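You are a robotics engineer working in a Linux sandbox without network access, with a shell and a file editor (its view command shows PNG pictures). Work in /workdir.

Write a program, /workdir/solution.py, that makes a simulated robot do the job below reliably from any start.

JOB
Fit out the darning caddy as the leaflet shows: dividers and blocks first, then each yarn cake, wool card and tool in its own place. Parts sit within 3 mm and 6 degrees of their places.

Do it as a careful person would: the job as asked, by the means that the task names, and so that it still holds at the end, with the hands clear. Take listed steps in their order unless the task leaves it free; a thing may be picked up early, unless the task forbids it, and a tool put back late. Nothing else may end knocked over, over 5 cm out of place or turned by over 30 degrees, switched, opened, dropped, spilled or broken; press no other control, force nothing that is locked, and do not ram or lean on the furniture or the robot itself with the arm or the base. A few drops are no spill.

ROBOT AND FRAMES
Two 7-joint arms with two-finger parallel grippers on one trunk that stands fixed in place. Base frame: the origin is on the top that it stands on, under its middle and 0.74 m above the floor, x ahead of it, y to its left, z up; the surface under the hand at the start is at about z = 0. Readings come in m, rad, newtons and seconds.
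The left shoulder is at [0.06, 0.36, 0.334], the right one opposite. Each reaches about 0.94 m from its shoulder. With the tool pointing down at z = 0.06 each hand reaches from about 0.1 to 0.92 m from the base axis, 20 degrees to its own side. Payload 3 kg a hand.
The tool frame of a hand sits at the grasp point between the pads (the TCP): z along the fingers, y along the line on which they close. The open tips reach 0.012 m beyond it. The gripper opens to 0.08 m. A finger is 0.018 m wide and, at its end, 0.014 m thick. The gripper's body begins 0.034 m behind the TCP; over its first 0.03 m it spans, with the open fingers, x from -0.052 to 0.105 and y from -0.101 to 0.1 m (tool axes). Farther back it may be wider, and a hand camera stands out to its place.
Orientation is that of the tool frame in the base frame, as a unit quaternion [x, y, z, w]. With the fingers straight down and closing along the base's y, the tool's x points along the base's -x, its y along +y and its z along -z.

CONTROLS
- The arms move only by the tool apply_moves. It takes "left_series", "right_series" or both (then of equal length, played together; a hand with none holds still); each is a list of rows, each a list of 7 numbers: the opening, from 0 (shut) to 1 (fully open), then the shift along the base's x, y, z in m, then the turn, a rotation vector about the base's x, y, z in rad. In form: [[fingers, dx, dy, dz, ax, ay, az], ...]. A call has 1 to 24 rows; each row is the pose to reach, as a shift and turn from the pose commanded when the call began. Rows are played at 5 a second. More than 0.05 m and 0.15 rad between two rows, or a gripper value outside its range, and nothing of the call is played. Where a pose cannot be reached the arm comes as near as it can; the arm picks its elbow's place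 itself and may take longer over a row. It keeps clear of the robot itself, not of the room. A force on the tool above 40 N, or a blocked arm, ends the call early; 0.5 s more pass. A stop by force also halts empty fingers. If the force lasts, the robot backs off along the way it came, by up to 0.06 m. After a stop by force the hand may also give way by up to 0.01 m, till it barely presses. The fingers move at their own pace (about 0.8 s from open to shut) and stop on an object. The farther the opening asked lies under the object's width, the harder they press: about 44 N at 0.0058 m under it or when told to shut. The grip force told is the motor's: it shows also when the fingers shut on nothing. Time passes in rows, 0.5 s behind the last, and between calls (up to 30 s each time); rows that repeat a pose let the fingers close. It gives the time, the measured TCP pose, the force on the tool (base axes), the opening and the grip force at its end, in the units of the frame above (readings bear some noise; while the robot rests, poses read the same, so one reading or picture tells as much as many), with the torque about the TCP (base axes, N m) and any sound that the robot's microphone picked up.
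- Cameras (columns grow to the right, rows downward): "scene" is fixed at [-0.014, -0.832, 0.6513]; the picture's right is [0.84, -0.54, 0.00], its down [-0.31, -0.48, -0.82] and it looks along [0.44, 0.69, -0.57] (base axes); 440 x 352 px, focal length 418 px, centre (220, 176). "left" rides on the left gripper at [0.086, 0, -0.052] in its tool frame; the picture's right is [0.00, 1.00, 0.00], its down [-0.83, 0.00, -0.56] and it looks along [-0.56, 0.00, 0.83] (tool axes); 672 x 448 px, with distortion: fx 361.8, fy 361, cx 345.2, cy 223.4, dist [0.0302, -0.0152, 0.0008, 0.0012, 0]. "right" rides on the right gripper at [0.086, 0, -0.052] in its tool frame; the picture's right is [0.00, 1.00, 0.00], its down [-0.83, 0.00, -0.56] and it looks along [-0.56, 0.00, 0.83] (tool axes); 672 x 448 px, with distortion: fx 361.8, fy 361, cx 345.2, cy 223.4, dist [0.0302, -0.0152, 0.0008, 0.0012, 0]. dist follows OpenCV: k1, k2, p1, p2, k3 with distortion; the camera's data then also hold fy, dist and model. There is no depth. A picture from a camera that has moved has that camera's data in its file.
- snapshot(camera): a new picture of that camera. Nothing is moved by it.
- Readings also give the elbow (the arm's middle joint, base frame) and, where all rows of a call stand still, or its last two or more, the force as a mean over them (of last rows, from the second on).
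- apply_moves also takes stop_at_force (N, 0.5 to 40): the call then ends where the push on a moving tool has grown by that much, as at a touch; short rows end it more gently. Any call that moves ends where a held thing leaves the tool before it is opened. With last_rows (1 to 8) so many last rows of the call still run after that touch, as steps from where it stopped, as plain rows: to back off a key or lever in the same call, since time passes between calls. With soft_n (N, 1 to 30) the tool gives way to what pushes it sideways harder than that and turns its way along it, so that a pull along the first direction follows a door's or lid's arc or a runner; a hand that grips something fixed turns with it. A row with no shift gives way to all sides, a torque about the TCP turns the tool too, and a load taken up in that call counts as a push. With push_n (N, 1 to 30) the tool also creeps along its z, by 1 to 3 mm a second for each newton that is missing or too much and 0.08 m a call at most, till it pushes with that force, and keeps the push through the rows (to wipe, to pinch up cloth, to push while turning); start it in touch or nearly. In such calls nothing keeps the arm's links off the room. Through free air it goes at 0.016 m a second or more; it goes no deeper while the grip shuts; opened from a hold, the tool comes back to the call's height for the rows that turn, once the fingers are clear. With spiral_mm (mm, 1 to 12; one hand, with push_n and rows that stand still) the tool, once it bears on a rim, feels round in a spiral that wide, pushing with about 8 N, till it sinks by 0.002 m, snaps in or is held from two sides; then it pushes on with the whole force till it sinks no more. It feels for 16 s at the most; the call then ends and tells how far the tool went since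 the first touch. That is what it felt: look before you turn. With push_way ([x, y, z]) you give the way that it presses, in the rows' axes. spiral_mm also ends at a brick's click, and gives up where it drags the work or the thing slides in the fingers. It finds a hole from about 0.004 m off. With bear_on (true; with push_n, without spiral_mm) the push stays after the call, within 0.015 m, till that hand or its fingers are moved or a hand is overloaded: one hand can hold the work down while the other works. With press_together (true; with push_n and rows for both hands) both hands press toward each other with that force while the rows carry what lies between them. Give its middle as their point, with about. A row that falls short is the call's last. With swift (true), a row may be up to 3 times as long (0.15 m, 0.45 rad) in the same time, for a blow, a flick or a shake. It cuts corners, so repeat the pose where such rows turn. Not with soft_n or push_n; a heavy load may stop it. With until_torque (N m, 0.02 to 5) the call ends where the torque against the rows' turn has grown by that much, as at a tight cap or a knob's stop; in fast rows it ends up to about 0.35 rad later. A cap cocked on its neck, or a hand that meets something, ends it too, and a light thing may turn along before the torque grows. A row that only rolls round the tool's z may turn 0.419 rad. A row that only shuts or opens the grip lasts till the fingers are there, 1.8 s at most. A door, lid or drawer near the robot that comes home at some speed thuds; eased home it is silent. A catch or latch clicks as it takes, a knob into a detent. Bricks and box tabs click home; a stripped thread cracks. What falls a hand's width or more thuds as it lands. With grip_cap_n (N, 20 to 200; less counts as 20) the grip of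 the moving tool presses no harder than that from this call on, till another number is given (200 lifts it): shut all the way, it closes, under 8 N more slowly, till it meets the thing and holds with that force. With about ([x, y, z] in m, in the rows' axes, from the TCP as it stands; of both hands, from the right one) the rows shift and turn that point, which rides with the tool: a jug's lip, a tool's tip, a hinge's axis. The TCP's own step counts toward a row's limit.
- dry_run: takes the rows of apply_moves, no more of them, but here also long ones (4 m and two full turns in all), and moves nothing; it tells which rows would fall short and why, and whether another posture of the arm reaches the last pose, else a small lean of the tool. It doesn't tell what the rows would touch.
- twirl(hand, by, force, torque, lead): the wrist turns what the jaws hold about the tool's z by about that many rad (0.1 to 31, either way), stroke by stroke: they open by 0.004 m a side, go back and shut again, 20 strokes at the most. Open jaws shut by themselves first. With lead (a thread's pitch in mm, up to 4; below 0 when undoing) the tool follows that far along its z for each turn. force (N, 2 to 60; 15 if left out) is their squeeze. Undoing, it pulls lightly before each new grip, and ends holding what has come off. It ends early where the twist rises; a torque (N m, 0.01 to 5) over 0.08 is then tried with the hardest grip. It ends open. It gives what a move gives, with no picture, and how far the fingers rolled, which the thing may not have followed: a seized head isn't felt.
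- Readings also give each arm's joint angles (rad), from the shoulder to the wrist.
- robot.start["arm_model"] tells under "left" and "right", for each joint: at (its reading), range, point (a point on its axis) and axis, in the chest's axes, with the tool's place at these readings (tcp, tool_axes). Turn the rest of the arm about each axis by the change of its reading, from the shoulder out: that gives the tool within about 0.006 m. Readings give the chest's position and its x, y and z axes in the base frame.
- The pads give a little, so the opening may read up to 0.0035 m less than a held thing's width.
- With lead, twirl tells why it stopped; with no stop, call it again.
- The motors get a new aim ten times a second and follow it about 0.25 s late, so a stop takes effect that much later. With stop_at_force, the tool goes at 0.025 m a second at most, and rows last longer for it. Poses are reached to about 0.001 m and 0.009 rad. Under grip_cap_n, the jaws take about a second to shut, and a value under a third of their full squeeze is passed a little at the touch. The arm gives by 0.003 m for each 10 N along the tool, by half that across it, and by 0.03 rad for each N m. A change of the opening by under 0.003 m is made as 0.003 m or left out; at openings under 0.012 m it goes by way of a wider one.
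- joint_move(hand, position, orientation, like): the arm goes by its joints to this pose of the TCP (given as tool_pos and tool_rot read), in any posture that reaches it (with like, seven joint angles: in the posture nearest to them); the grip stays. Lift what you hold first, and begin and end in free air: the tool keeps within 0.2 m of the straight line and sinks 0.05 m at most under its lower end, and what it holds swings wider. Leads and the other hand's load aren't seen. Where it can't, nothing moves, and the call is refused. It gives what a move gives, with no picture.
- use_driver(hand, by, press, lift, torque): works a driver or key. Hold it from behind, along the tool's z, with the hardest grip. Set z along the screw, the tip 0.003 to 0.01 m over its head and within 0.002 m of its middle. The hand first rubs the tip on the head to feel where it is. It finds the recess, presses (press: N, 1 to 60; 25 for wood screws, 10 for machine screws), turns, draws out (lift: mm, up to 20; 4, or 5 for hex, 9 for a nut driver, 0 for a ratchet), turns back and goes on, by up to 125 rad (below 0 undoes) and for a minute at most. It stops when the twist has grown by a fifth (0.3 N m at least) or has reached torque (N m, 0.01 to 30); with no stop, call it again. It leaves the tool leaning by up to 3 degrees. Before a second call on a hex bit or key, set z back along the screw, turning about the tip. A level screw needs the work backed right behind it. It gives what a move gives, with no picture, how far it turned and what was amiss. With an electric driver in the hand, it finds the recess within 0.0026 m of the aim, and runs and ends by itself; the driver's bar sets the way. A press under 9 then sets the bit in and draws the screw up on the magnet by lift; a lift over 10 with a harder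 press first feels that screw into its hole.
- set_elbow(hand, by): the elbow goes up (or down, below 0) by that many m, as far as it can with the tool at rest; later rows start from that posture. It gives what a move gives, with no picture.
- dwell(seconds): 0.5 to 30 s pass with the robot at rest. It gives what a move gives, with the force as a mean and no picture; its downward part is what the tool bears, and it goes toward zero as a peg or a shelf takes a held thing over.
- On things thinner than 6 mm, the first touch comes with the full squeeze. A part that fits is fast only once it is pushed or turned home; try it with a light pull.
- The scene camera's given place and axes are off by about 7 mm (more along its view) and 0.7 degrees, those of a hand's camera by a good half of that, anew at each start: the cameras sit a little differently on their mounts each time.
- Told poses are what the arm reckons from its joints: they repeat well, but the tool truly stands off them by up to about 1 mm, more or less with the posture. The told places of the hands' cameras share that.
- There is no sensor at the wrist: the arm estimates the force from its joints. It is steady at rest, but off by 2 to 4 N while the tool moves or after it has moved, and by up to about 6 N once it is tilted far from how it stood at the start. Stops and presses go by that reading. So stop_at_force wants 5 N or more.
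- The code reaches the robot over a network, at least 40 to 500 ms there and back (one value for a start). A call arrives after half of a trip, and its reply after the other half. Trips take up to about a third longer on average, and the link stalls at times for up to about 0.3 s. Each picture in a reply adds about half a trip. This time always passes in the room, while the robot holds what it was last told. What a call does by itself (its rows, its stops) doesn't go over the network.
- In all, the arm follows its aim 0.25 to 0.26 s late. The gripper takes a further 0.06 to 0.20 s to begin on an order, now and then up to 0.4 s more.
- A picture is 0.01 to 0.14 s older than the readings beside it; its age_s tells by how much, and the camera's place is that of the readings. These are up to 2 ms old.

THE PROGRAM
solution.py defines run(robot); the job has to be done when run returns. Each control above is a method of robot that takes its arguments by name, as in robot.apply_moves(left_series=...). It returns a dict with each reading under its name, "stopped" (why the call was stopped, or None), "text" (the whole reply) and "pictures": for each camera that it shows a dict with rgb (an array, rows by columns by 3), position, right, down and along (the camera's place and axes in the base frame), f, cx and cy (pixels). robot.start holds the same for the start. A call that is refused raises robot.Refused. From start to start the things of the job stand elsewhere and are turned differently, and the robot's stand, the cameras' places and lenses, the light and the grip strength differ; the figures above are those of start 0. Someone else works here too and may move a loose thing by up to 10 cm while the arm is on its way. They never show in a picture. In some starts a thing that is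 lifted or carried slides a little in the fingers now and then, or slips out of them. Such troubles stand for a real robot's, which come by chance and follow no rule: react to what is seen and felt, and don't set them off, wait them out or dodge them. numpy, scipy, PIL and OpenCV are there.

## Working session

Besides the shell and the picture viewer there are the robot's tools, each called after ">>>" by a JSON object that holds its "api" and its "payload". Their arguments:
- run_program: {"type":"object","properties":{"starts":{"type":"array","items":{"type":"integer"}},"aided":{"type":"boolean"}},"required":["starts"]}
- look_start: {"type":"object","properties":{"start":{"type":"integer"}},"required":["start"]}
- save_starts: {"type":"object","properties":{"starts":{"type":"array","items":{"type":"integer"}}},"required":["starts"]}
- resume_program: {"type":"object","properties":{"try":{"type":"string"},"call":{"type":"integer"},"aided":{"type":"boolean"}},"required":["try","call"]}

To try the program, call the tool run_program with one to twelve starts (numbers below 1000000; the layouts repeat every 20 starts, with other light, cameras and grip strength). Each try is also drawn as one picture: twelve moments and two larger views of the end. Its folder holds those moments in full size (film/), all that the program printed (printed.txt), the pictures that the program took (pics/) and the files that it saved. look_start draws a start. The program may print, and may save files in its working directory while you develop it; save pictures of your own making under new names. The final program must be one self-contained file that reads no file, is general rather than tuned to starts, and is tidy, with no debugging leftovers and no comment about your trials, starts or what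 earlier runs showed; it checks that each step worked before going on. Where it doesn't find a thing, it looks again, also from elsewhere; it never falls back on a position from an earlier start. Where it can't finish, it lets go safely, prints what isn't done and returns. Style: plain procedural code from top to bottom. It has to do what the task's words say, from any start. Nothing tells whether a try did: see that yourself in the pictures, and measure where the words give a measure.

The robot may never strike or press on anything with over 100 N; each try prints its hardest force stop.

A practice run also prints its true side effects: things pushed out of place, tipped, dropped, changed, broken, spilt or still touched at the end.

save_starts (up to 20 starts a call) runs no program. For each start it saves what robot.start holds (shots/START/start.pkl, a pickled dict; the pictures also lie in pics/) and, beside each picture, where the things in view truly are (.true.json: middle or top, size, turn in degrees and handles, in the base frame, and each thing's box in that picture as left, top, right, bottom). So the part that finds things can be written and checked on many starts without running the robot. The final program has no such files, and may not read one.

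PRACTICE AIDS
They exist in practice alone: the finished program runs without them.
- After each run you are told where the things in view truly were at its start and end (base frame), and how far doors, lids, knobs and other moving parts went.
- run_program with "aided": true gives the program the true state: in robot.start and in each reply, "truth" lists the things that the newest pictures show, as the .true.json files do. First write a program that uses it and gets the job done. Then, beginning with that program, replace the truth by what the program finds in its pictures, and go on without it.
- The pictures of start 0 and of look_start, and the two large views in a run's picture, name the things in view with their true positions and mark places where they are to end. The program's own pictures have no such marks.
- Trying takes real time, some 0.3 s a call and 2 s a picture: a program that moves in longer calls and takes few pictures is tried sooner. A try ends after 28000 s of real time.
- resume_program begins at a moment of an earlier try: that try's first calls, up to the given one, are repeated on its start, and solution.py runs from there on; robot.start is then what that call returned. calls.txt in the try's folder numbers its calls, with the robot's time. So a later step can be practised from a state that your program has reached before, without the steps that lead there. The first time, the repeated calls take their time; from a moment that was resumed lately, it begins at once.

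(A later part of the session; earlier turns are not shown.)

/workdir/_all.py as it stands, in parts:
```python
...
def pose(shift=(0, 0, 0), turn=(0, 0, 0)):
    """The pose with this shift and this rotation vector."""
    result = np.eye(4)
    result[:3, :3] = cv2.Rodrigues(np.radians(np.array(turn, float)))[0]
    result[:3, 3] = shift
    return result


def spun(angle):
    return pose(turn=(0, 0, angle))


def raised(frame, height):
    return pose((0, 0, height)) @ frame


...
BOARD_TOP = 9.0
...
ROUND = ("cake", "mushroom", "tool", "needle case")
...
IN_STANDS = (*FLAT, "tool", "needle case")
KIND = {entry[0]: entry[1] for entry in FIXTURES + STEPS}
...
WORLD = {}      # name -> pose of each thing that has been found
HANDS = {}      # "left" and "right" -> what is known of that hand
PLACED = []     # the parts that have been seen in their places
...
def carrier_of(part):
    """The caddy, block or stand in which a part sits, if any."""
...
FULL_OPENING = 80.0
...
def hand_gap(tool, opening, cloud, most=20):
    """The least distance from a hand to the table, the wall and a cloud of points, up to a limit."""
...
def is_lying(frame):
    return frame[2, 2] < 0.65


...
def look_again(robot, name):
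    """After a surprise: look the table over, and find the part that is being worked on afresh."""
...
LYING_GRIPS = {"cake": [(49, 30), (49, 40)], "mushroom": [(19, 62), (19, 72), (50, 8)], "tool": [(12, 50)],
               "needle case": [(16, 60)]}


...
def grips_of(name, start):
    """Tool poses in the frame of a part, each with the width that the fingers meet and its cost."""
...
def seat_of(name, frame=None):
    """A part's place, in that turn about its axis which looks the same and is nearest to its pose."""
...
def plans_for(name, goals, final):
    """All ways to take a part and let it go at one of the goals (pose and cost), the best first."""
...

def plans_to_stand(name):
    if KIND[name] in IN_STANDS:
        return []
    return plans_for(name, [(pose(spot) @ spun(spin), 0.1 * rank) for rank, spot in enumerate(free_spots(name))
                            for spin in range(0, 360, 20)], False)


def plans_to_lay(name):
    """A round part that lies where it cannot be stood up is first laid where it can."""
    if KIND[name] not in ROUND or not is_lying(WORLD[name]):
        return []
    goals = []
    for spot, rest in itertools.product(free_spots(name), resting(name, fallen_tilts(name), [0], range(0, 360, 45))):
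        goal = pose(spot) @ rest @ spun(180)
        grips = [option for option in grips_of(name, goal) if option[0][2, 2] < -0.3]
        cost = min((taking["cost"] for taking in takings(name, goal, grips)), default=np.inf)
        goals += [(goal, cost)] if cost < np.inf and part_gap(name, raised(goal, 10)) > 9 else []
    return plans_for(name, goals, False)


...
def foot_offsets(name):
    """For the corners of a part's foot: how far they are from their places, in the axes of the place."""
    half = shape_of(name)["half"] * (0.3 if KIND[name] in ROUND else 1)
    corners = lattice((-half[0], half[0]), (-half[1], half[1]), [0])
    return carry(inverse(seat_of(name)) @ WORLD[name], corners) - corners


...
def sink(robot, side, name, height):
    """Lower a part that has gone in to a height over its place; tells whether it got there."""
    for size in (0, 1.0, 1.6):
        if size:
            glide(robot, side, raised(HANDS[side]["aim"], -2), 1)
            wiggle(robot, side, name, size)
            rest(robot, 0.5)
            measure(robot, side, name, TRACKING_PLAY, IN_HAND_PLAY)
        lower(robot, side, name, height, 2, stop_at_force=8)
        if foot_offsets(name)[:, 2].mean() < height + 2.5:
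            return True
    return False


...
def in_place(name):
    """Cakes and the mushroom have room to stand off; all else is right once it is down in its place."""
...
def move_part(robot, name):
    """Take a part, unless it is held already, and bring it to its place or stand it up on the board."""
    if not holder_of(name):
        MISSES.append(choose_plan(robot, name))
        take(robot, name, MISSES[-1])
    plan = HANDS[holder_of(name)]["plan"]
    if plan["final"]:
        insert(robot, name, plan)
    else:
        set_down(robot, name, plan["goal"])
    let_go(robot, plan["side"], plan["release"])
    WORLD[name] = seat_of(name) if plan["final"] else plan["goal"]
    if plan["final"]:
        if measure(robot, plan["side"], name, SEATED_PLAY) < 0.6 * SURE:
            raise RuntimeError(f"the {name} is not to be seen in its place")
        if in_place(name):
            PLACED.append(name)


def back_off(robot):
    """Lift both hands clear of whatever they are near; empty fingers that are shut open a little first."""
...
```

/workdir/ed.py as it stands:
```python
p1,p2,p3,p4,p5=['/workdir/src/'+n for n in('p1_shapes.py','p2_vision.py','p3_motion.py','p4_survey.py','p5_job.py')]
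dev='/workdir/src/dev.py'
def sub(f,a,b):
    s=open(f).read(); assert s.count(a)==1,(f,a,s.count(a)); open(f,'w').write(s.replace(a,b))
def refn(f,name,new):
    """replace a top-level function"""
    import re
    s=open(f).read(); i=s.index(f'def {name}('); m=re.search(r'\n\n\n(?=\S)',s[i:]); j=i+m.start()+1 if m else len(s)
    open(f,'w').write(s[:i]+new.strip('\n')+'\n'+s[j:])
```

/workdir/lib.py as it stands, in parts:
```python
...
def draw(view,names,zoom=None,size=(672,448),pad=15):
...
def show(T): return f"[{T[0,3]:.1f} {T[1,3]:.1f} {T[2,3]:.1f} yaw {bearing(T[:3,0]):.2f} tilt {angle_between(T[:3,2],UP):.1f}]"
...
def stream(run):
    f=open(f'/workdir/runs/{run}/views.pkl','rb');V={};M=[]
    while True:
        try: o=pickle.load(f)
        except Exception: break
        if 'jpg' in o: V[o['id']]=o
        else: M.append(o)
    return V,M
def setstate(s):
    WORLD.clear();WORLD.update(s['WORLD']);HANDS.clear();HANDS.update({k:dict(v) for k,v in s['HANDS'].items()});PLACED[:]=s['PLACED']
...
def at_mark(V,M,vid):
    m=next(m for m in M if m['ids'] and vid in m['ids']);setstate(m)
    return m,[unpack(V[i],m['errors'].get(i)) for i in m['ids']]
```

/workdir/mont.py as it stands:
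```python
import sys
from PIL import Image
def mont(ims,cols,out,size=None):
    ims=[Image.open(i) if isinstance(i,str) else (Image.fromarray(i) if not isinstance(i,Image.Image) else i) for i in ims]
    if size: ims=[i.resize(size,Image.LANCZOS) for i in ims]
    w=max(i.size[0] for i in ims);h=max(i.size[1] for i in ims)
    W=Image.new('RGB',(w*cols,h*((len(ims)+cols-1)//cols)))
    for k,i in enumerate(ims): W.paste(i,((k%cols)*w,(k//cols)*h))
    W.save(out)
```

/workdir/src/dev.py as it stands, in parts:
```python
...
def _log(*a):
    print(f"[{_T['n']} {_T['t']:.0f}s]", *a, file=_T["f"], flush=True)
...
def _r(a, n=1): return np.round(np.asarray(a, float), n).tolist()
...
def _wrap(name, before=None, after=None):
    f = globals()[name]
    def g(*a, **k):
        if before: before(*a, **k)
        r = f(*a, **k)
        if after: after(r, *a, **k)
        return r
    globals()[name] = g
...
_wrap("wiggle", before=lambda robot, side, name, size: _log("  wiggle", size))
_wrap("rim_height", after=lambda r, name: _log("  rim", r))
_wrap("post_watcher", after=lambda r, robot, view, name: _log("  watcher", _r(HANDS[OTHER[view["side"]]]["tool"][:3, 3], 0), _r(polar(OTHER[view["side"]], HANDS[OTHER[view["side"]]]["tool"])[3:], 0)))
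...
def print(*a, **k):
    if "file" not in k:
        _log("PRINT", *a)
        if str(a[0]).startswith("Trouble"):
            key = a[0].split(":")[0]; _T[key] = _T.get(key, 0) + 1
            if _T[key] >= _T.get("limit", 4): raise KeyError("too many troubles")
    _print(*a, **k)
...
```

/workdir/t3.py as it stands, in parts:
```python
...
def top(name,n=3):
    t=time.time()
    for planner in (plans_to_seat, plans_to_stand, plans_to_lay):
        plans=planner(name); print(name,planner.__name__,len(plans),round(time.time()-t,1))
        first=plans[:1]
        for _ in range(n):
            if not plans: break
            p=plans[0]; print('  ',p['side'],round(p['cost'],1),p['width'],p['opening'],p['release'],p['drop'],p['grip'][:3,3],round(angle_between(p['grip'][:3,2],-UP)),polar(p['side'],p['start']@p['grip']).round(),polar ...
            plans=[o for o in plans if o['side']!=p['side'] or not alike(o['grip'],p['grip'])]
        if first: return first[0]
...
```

```bash
cd /workdir && python3 - <<'E'
from ed import *
refn(p5,'plans_to_stand','''
def plans_to_stand(name):
    """A lying part may be let go a little short of upright: it rights itself."""
    if KIND[name] in IN_STANDS:
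        return []
    stances = [(np.eye(4), 0), (NEARLY_UPRIGHT, 1)][:1 + (KIND[name] in ROUND and is_lying(WORLD[name]))]
    return plans_for(name, [(pose(spot) @ spun(spin) @ stance, 0.1 * rank + cost) for stance, cost in stances
                            for rank, spot in enumerate(free_spots(name)) for spin in range(0, 360, 30)], False)
''')
sub(p5,'''if option[0][2, 2] < -0.3]''','''
                 if hand_gap(raised(NEARLY_UPRIGHT, BOARD_TOP) @ option[0], FULL_OPENING, np.zeros((0, 3))) > 8]''')
sub(p5,'grips_of(name, goal) \n','grips_of(name, goal)\n')
sub(p5,'''"needle case": [(16, 60)]}''','''"needle case": [(16, 60)]}
NEARLY_UPRIGHT = pose((0, 0, 4), (0, -15, 0))''')
sub(p5,'< height + 2.5:','< height + 4.5:')
sub(p5,'''    WORLD[name] = seat_of(name) if plan["final"] else plan["goal"]
    if plan["final"]:
''','''    if plan["final"]:
        WORLD[name] = seat_of(name)
''')
sub(p5,'''        if in_place(name):
            PLACED.append(name)
''','''        if in_place(name):
            PLACED.append(name)
    elif not look_again(robot, name):
        raise RuntimeError(f"the {name} is not to be seen where it was put down")
''')
sub(dev,'''_wrap("rim_height"''','''_wrap("sink", after=lambda r, robot, side, name, height: _log("  sunk", r, height, _r(foot_offsets(name)[:, 2].mean()), "F", _r(HANDS[side]["force"])))
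_wrap("rim_height"''')
E
python3 t3.py | head -16; grep -h "blue card\|meas\|grasp" runs/018_start32/trace.txt | grep -A7 "still blue" | cut -c1-200;  grep -h "pink card\|blue card" runs/018_start45/trace.txt | cut -c1-200
```

```text
yellow cake plans_to_seat 0 0.0
yellow cake plans_to_stand 116 4.5
   left 2.3 49 73.0 63.0 0 [ 0.  0. 30.] 70 [ 507.   -2.   25. -135.   -0.  -18.] [409.  -2.  42. -43.   0.  55.] [469.0 334.8 13.0 yaw -90.00 tilt 15.0] [0.   0.26 0.97]
   left 3.1 49 73.0 63.0 0 [ 0.  0. 40.] 85 [ 517.   -2.   26. -135.   -0.   -3.] [352.  12.  52. -27.  -0.  70.] [409.0 424.7 13.0 yaw -60.00 tilt 15.0] [-0.13  0.22  0.97]
mushroom plans_to_seat 0 0.0
mushroom plans_to_stand 0 1.0
mushroom plans_to_lay 14 12.5
   right 2.8 50 64.0 64.0 0 [-0.  0.  8.] 125 [572.  16.  24. 115.  -0.  22.] [493.   3.  33. -48.   0.  23.] [559.8 -335.4 35.1 yaw -180.00 tilt 102.0] [-0.98  0.   -0.21]
   left 4.6 50 64.0 64.0 0 [-0.  0.  8.] 125 [787. -46.  24. -93.  -0.  22.] [560. -45.  33. -90.   0.  23.] [448.1 -35.3 35.1 yaw 0.00 tilt 102.0] [ 0.98  0.   -0.21]
mushroom plans_to_seat 0 0.0
mushroom plans_to_stand 0 4.2
mushroom plans_to_lay 194 15.6
   right 1.3 50 74.0 64.0 0 [-0.  0.  8.] 85 [493.   3.  33. -48.   0. -17.] [632.  40.  33. -40.   0. -17.] [548.3 53.7 35.1 yaw -135.00 tilt 102.0] [-0.69 -0.69 -0.21]
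   right 1.6 50 74.0 64.0 0 [-0.  0.  8.] 120 [493.   3.  33. -48.   0.  18.] [512.  39.  33.  96.   0.  18.] [448.1 -35.3 35.1 yaw 0.00 tilt 102.0] [ 0.98  0.   -0.21]
   right 1.9 50 74.0 64.0 0 [-0.  0.  8.] 100 [493.   3.  33. -48.   0.  -2.] [632.  40.  33. -40.   0.  -2.] [548.3 53.7 35.1 yaw -135.00 tilt 102.0] [-0.69 -0.69 -0.21]
teal cake plans_to_seat 2232 7.7
[491 783s]   still blue card True [475.4 -307.6 12.9 yaw 90.2 tilt 5.3] v138 s=0.66
[508 807s]   grasp v140 s=0.48 moved [4.7, -0.6, 0.1] [-0.7, -0.6, 0.0]
[508 807s]   meas v140 s=0.47 dx=4.45 dy=[-1.21, -1.21] z=[42.1, 42.4] tilt=1.0 F=[0.9, -0.9, 0.8] lag=[0.6, -0.4, 0.2] op=2.4 cad=[355.1, 19.0, 7.5],0.44 gr=[-4.1, -0.3, 63.9]
[513 813s]   meas v142 s=0.31 dx=-0.32 dy=[0.0, 0.25] z=[23.0, 23.3] tilt=0.8 F=[0.5, 0.6, 0.5] lag=[0.5, -0.7, 0.3] op=2.4 cad=[354.8, 18.9, 7.6],0.43 gr=[-4.0, -0.5, 63.8]
[517 817s]   meas v144 s=0.29 dx=-0.21 dy=[-0.43, -0.15] z=[16.8, 17.1] tilt=0.6 F=[0.7, 0.4, 0.4] lag=[0.9, -0.8, 0.0] op=2.4 cad=[354.9, 18.8, 7.7],0.41 gr=[-4.0, -0.6, 63.6]
[524 825s]   meas v146 s=0.35 dx=0.36 dy=[-2.96, -4.13] z=[-0.3, 0.0] tilt=3.2 F=[0.6, -0.2, 0.5] lag=[0.3, -0.9, -0.2] op=17.3 cad=[355.1, 19.0, 7.6],0.43
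[524 825s] DONE blue card cpu 101
[540 850s]   grasp v150 s=0.70 moved [-0.3, -0.4, -0.8] [0.2, -0.1, -0.0]
[58 107s]   find pink card True [423.5 -218.4 13.1 yaw 90.5 tilt 0.7] 0.85 v 0 6
[58 107s]   find blue card True [424.7 -351.6 13.0 yaw -89.8 tilt 1.6] 0.87 v 0 6
[476 819s] PART pink card
[477 819s] PLAN pink card [423.8 -219.0 12.8 yaw 90.4 tilt 0.8] right cost 1.6 open 27.0 rel 12.5 drop 0 final True grip [0.0, 0.0, 64.0] pitch 0 take [389.0, 21.0, 77.0, 24.0, 0.0, 0.0] leave [444.0,
[480 825s]   still pink card False [423.8 -219.0 12.8 yaw 90.4 tilt 0.8] v140 s=0.24
[480 825s] PRINT Trouble with the pink card: the pink card is not where it was.
[502 871s]   find pink card True [423.0 -219.0 12.8 yaw 90.1 tilt 2.9] 0.87 v 141 6
[503 871s] PLAN pink card [423.0 -219.0 12.8 yaw 90.1 tilt 2.9] right cost 2.1 open 27.0 rel 12.5 drop 0 final True grip [0.0, 0.0, 64.0] pitch 10 take [393.0, 21.0, 77.0, 24.0, -0.0, -10.0] leave [44
[507 881s]   still pink card True [422.5 -219.4 12.5 yaw 90.3 tilt 4.8] v147 s=0.51
[549 938s] DONE pink card cpu 105
[549 938s] PART blue card
[550 938s] PLAN blue card [422.9 -353.1 12.2 yaw -89.8 tilt 1.7] right cost 4.3 open 27.0 rel 17.0 drop 12 final True grip [0.0, 0.0, 64.0] pitch 0 take [361.0, 1.0, 76.0, 44.0, 0.0, 0.0] leave [436.0
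[553 946s]   still blue card True [426.1 -356.9 12.1 yaw -91.2 tilt 0.9] v163 s=0.26
[591 999s] DONE blue card cpu 112
```

```bash
cd /workdir && cat > t2.py <<'E'
from lib import *
out=[]
for run,i,name in (('018_start32',138,'blue card'),('018_start45',163,'blue card'),('018_start45',140,'pink card')):
    V,M=stream(run); m,vs=at_mark(V,M,i); v=vs[0]; st=carrier_of(name) or 'first stand'
    v2=dict(v); v2['rgb']=255*(v['rgb']/255)**0.6
    a=draw(v2,[name,st],size=(600,400)); print('after',show(WORLD[st]),show(WORLD[name]))
    setstate(V[i]['before']); b=draw(v2,[name,st],size=(600,400)); print('before',show(WORLD[st]),show(WORLD[name]), HANDS[v['side']]['fix'][:3,3])
    out+=[b,a]
mont(out,2,'v/a.png',(600,400))
E
python3 t2.py
```

```text
after [472.6 -238.8 8.8 yaw 0.29 tilt 0.1] [475.4 -307.6 12.9 yaw 90.21 tilt 5.3]
before [473.7 -235.7 8.5 yaw 0.13 tilt 0.1] [473.8 -304.3 12.5 yaw 90.36 tilt 2.3] [-0.47  4.99 -1.41]
after [426.4 -287.3 8.1 yaw -1.14 tilt 0.1] [426.1 -356.9 12.1 yaw -91.17 tilt 0.9]
before [423.8 -283.9 8.2 yaw 0.11 tilt 0.1] [422.9 -353.1 12.2 yaw -89.80 tilt 1.7] [ 0.85 -3.72 -2.24]
after [425.8 -283.0 8.5 yaw 0.05 tilt 0.1] [423.8 -219.0 12.8 yaw 90.45 tilt 0.8]
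before [425.8 -283.0 8.5 yaw 0.05 tilt 0.1] [423.8 -219.0 12.8 yaw 90.45 tilt 0.8] [ 0.85 -3.72 -2.24]
```

View /workdir/v/a.png

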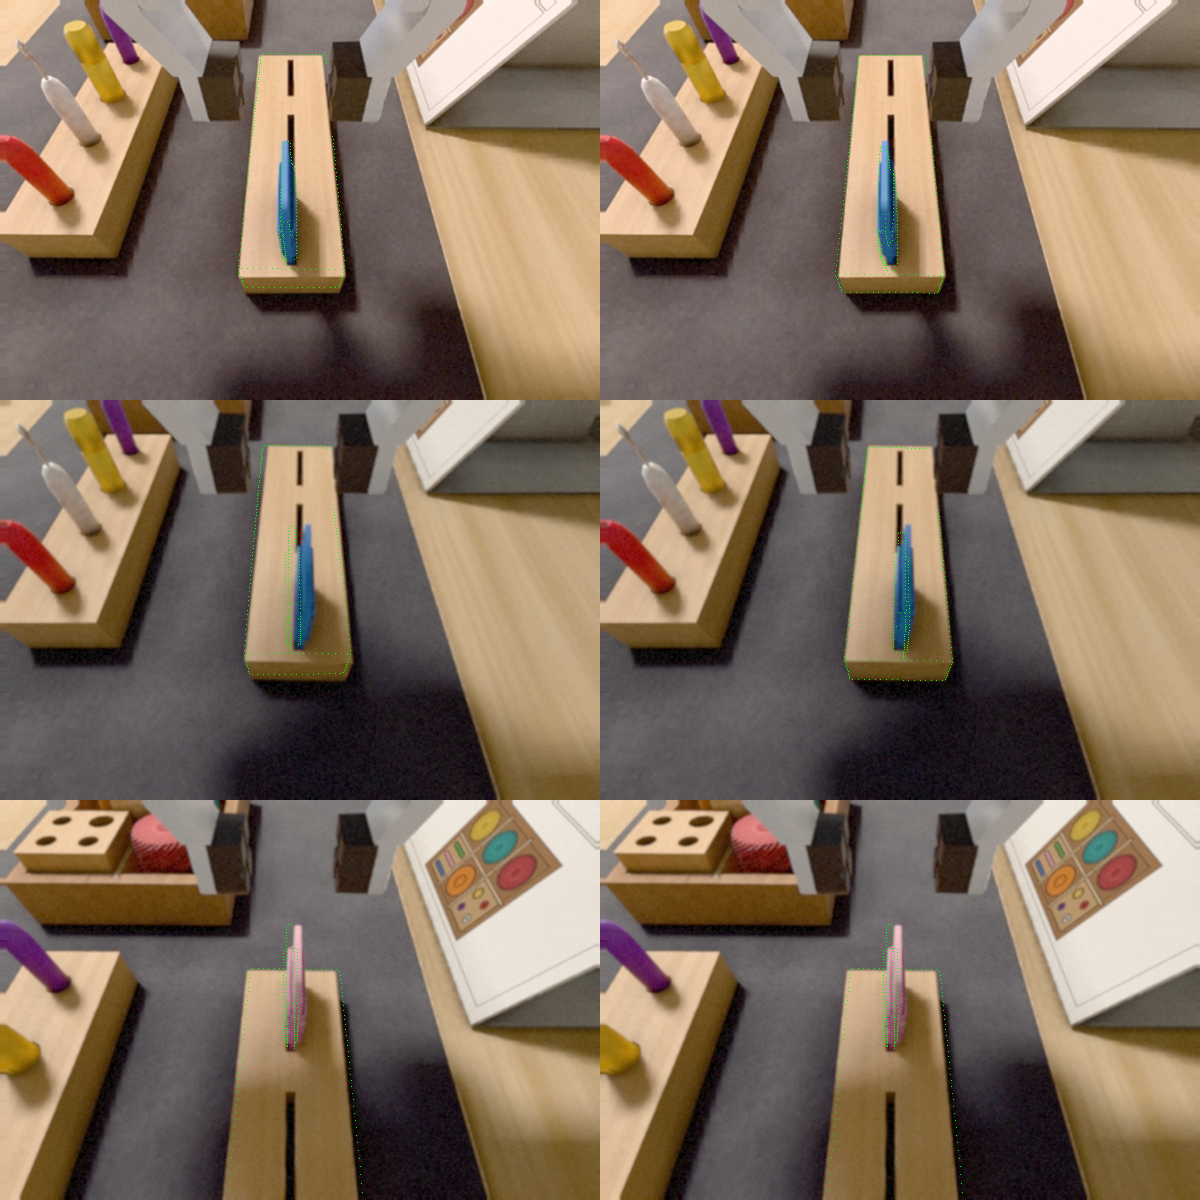

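```bash
cd /workdir && ls && wc -l src/*.py && cat build.py && cat ed.py && cat t3.py && ls runs | tail -20
```

```text
_all.py
build.py
c1.py
c2.py
cal4.pkl
cal4b.pkl
collect.py
ds.py
ed.py
exlib.txt
keep.pkl
lib.py
lim2.py
m1.py
m2.py
m3.py
m4.py
m5.py
meas.py
mont.py
pics
runs
shots
solution.py
src
start0
sv.py
t1.py
t2.py
t3.py
t4.py
tr.py
v
   77 src/dev.py
  296 src/p1_shapes.py
  502 src/p2_vision.py
  274 src/p3_motion.py
  164 src/p4_survey.py
  513 src/p5_job.py
 1826 total
import glob,sys,base64,zlib
src=''.join(open(f).read() for f in sorted(glob.glob('/workdir/src/p[0-9]_*.py')))
if len(sys.argv)<2 or sys.argv[1]!='final':
    src+=open('/workdir/src/dev.py').read()
    for extra in sys.argv[1:]:
        if extra.endswith('.pkl'):
            b=base64.b64encode(zlib.compress(open(extra,'rb').read())).decode()
            src+=f"""
import base64 as _b, zlib as _z
def survey(robot):
    s = _pk.loads(_z.decompress(_b.b64decode("{b}")))
    WORLD.update(s["WORLD"]); HANDS.update(s["HANDS"]); PLACED[:] = s["PLACED"]
_RI = _Robot.__init__
def _init(s, r):
    _RI(s, r); s.start = dict(r.dwell(seconds=0.5)); s.start["pictures"] = dict.fromkeys(OTHER, dict(position=[0,0,0], right=[1,0,0], down=[0,1,0], along=[0,0,1]))
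    _T["n"] = {int(extra.split('_')[-1][:-4])+1}
_Robot.__init__ = _init
_fp = fit_part
def fit_part(robot, name): return name in PLACED or _fp(robot, name)
"""
        else: src+=open(extra).read()
compile(src,'solution.py','exec')
open('/workdir/solution.py','w').write(src);print(len(src.split('\n')),'lines')
p1,p2,p3,p4,p5=['/workdir/src/'+n for n in('p1_shapes.py','p2_vision.py','p3_motion.py','p4_survey.py','p5_job.py')]
dev='/workdir/src/dev.py'
def sub(f,a,b):
    s=open(f).read(); assert s.count(a)==1,(f,a,s.count(a)); open(f,'w').write(s.replace(a,b))
def refn(f,name,new):
    """replace a top-level function"""
    import re
    s=open(f).read(); i=s.index(f'def {name}('); m=re.search(r'\n\n\n(?=\S)',s[i:]); j=i+m.start()+1 if m else len(s)
    open(f,'w').write(s[:i]+new.strip('\n')+'\n'+s[j:])
from lib import *
def top(name,n=3):
    t=time.time()
    for planner in (plans_to_seat, plans_to_stand, plans_to_lay):
        plans=planner(name); print(name,planner.__name__,len(plans),round(time.time()-t,1))
        first=plans[:1]
        for _ in range(n):
            if not plans: break
            p=plans[0]; print('  ',p['side'],round(p['cost'],1),p['width'],p['opening'],p['release'],p['drop'],p['grip'][:3,3],round(angle_between(p['grip'][:3,2],-UP)),polar(p['side'],p['start']@p['grip']).round(),polar(p['side'],p['goal']@p['grip']).round(),show(p['goal']),p['goal'][:3,2])
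            plans=[o for o in plans if o['side']!=p['side'] or not alike(o['grip'],p['grip'])]
        if first: return first[0]
def last(run,k=-1): setstate(pickle.load(open(sorted(glob.glob(f'runs/{run}/state_*.pkl'),key=lambda f:int(f.split('_')[-1][:-4]))[k],'rb')))
if __name__=='__main__':
    last('018_start34'); p=top('yellow cake')
    if p and p['goal'][2,2]<.5: WORLD['yellow cake']=p['goal']; top('yellow cake')
    last('018_start23'); p=top('mushroom')
    if p and p['goal'][2,2]<.5: WORLD['mushroom']=p['goal']; top('mushroom')
    last('018_start48',5); top('teal cake')
    last('018_start48',12); top('latch hook')
012_start4
013_start4
014_start4
015_start6
015_start7
015_start9
016_start10
016_start11
016_start13
016_start17
016_start5
016_start8
017_start17
018_start23
018_start32
018_start34
018_start45
018_start48
018_start57
019_start5
```

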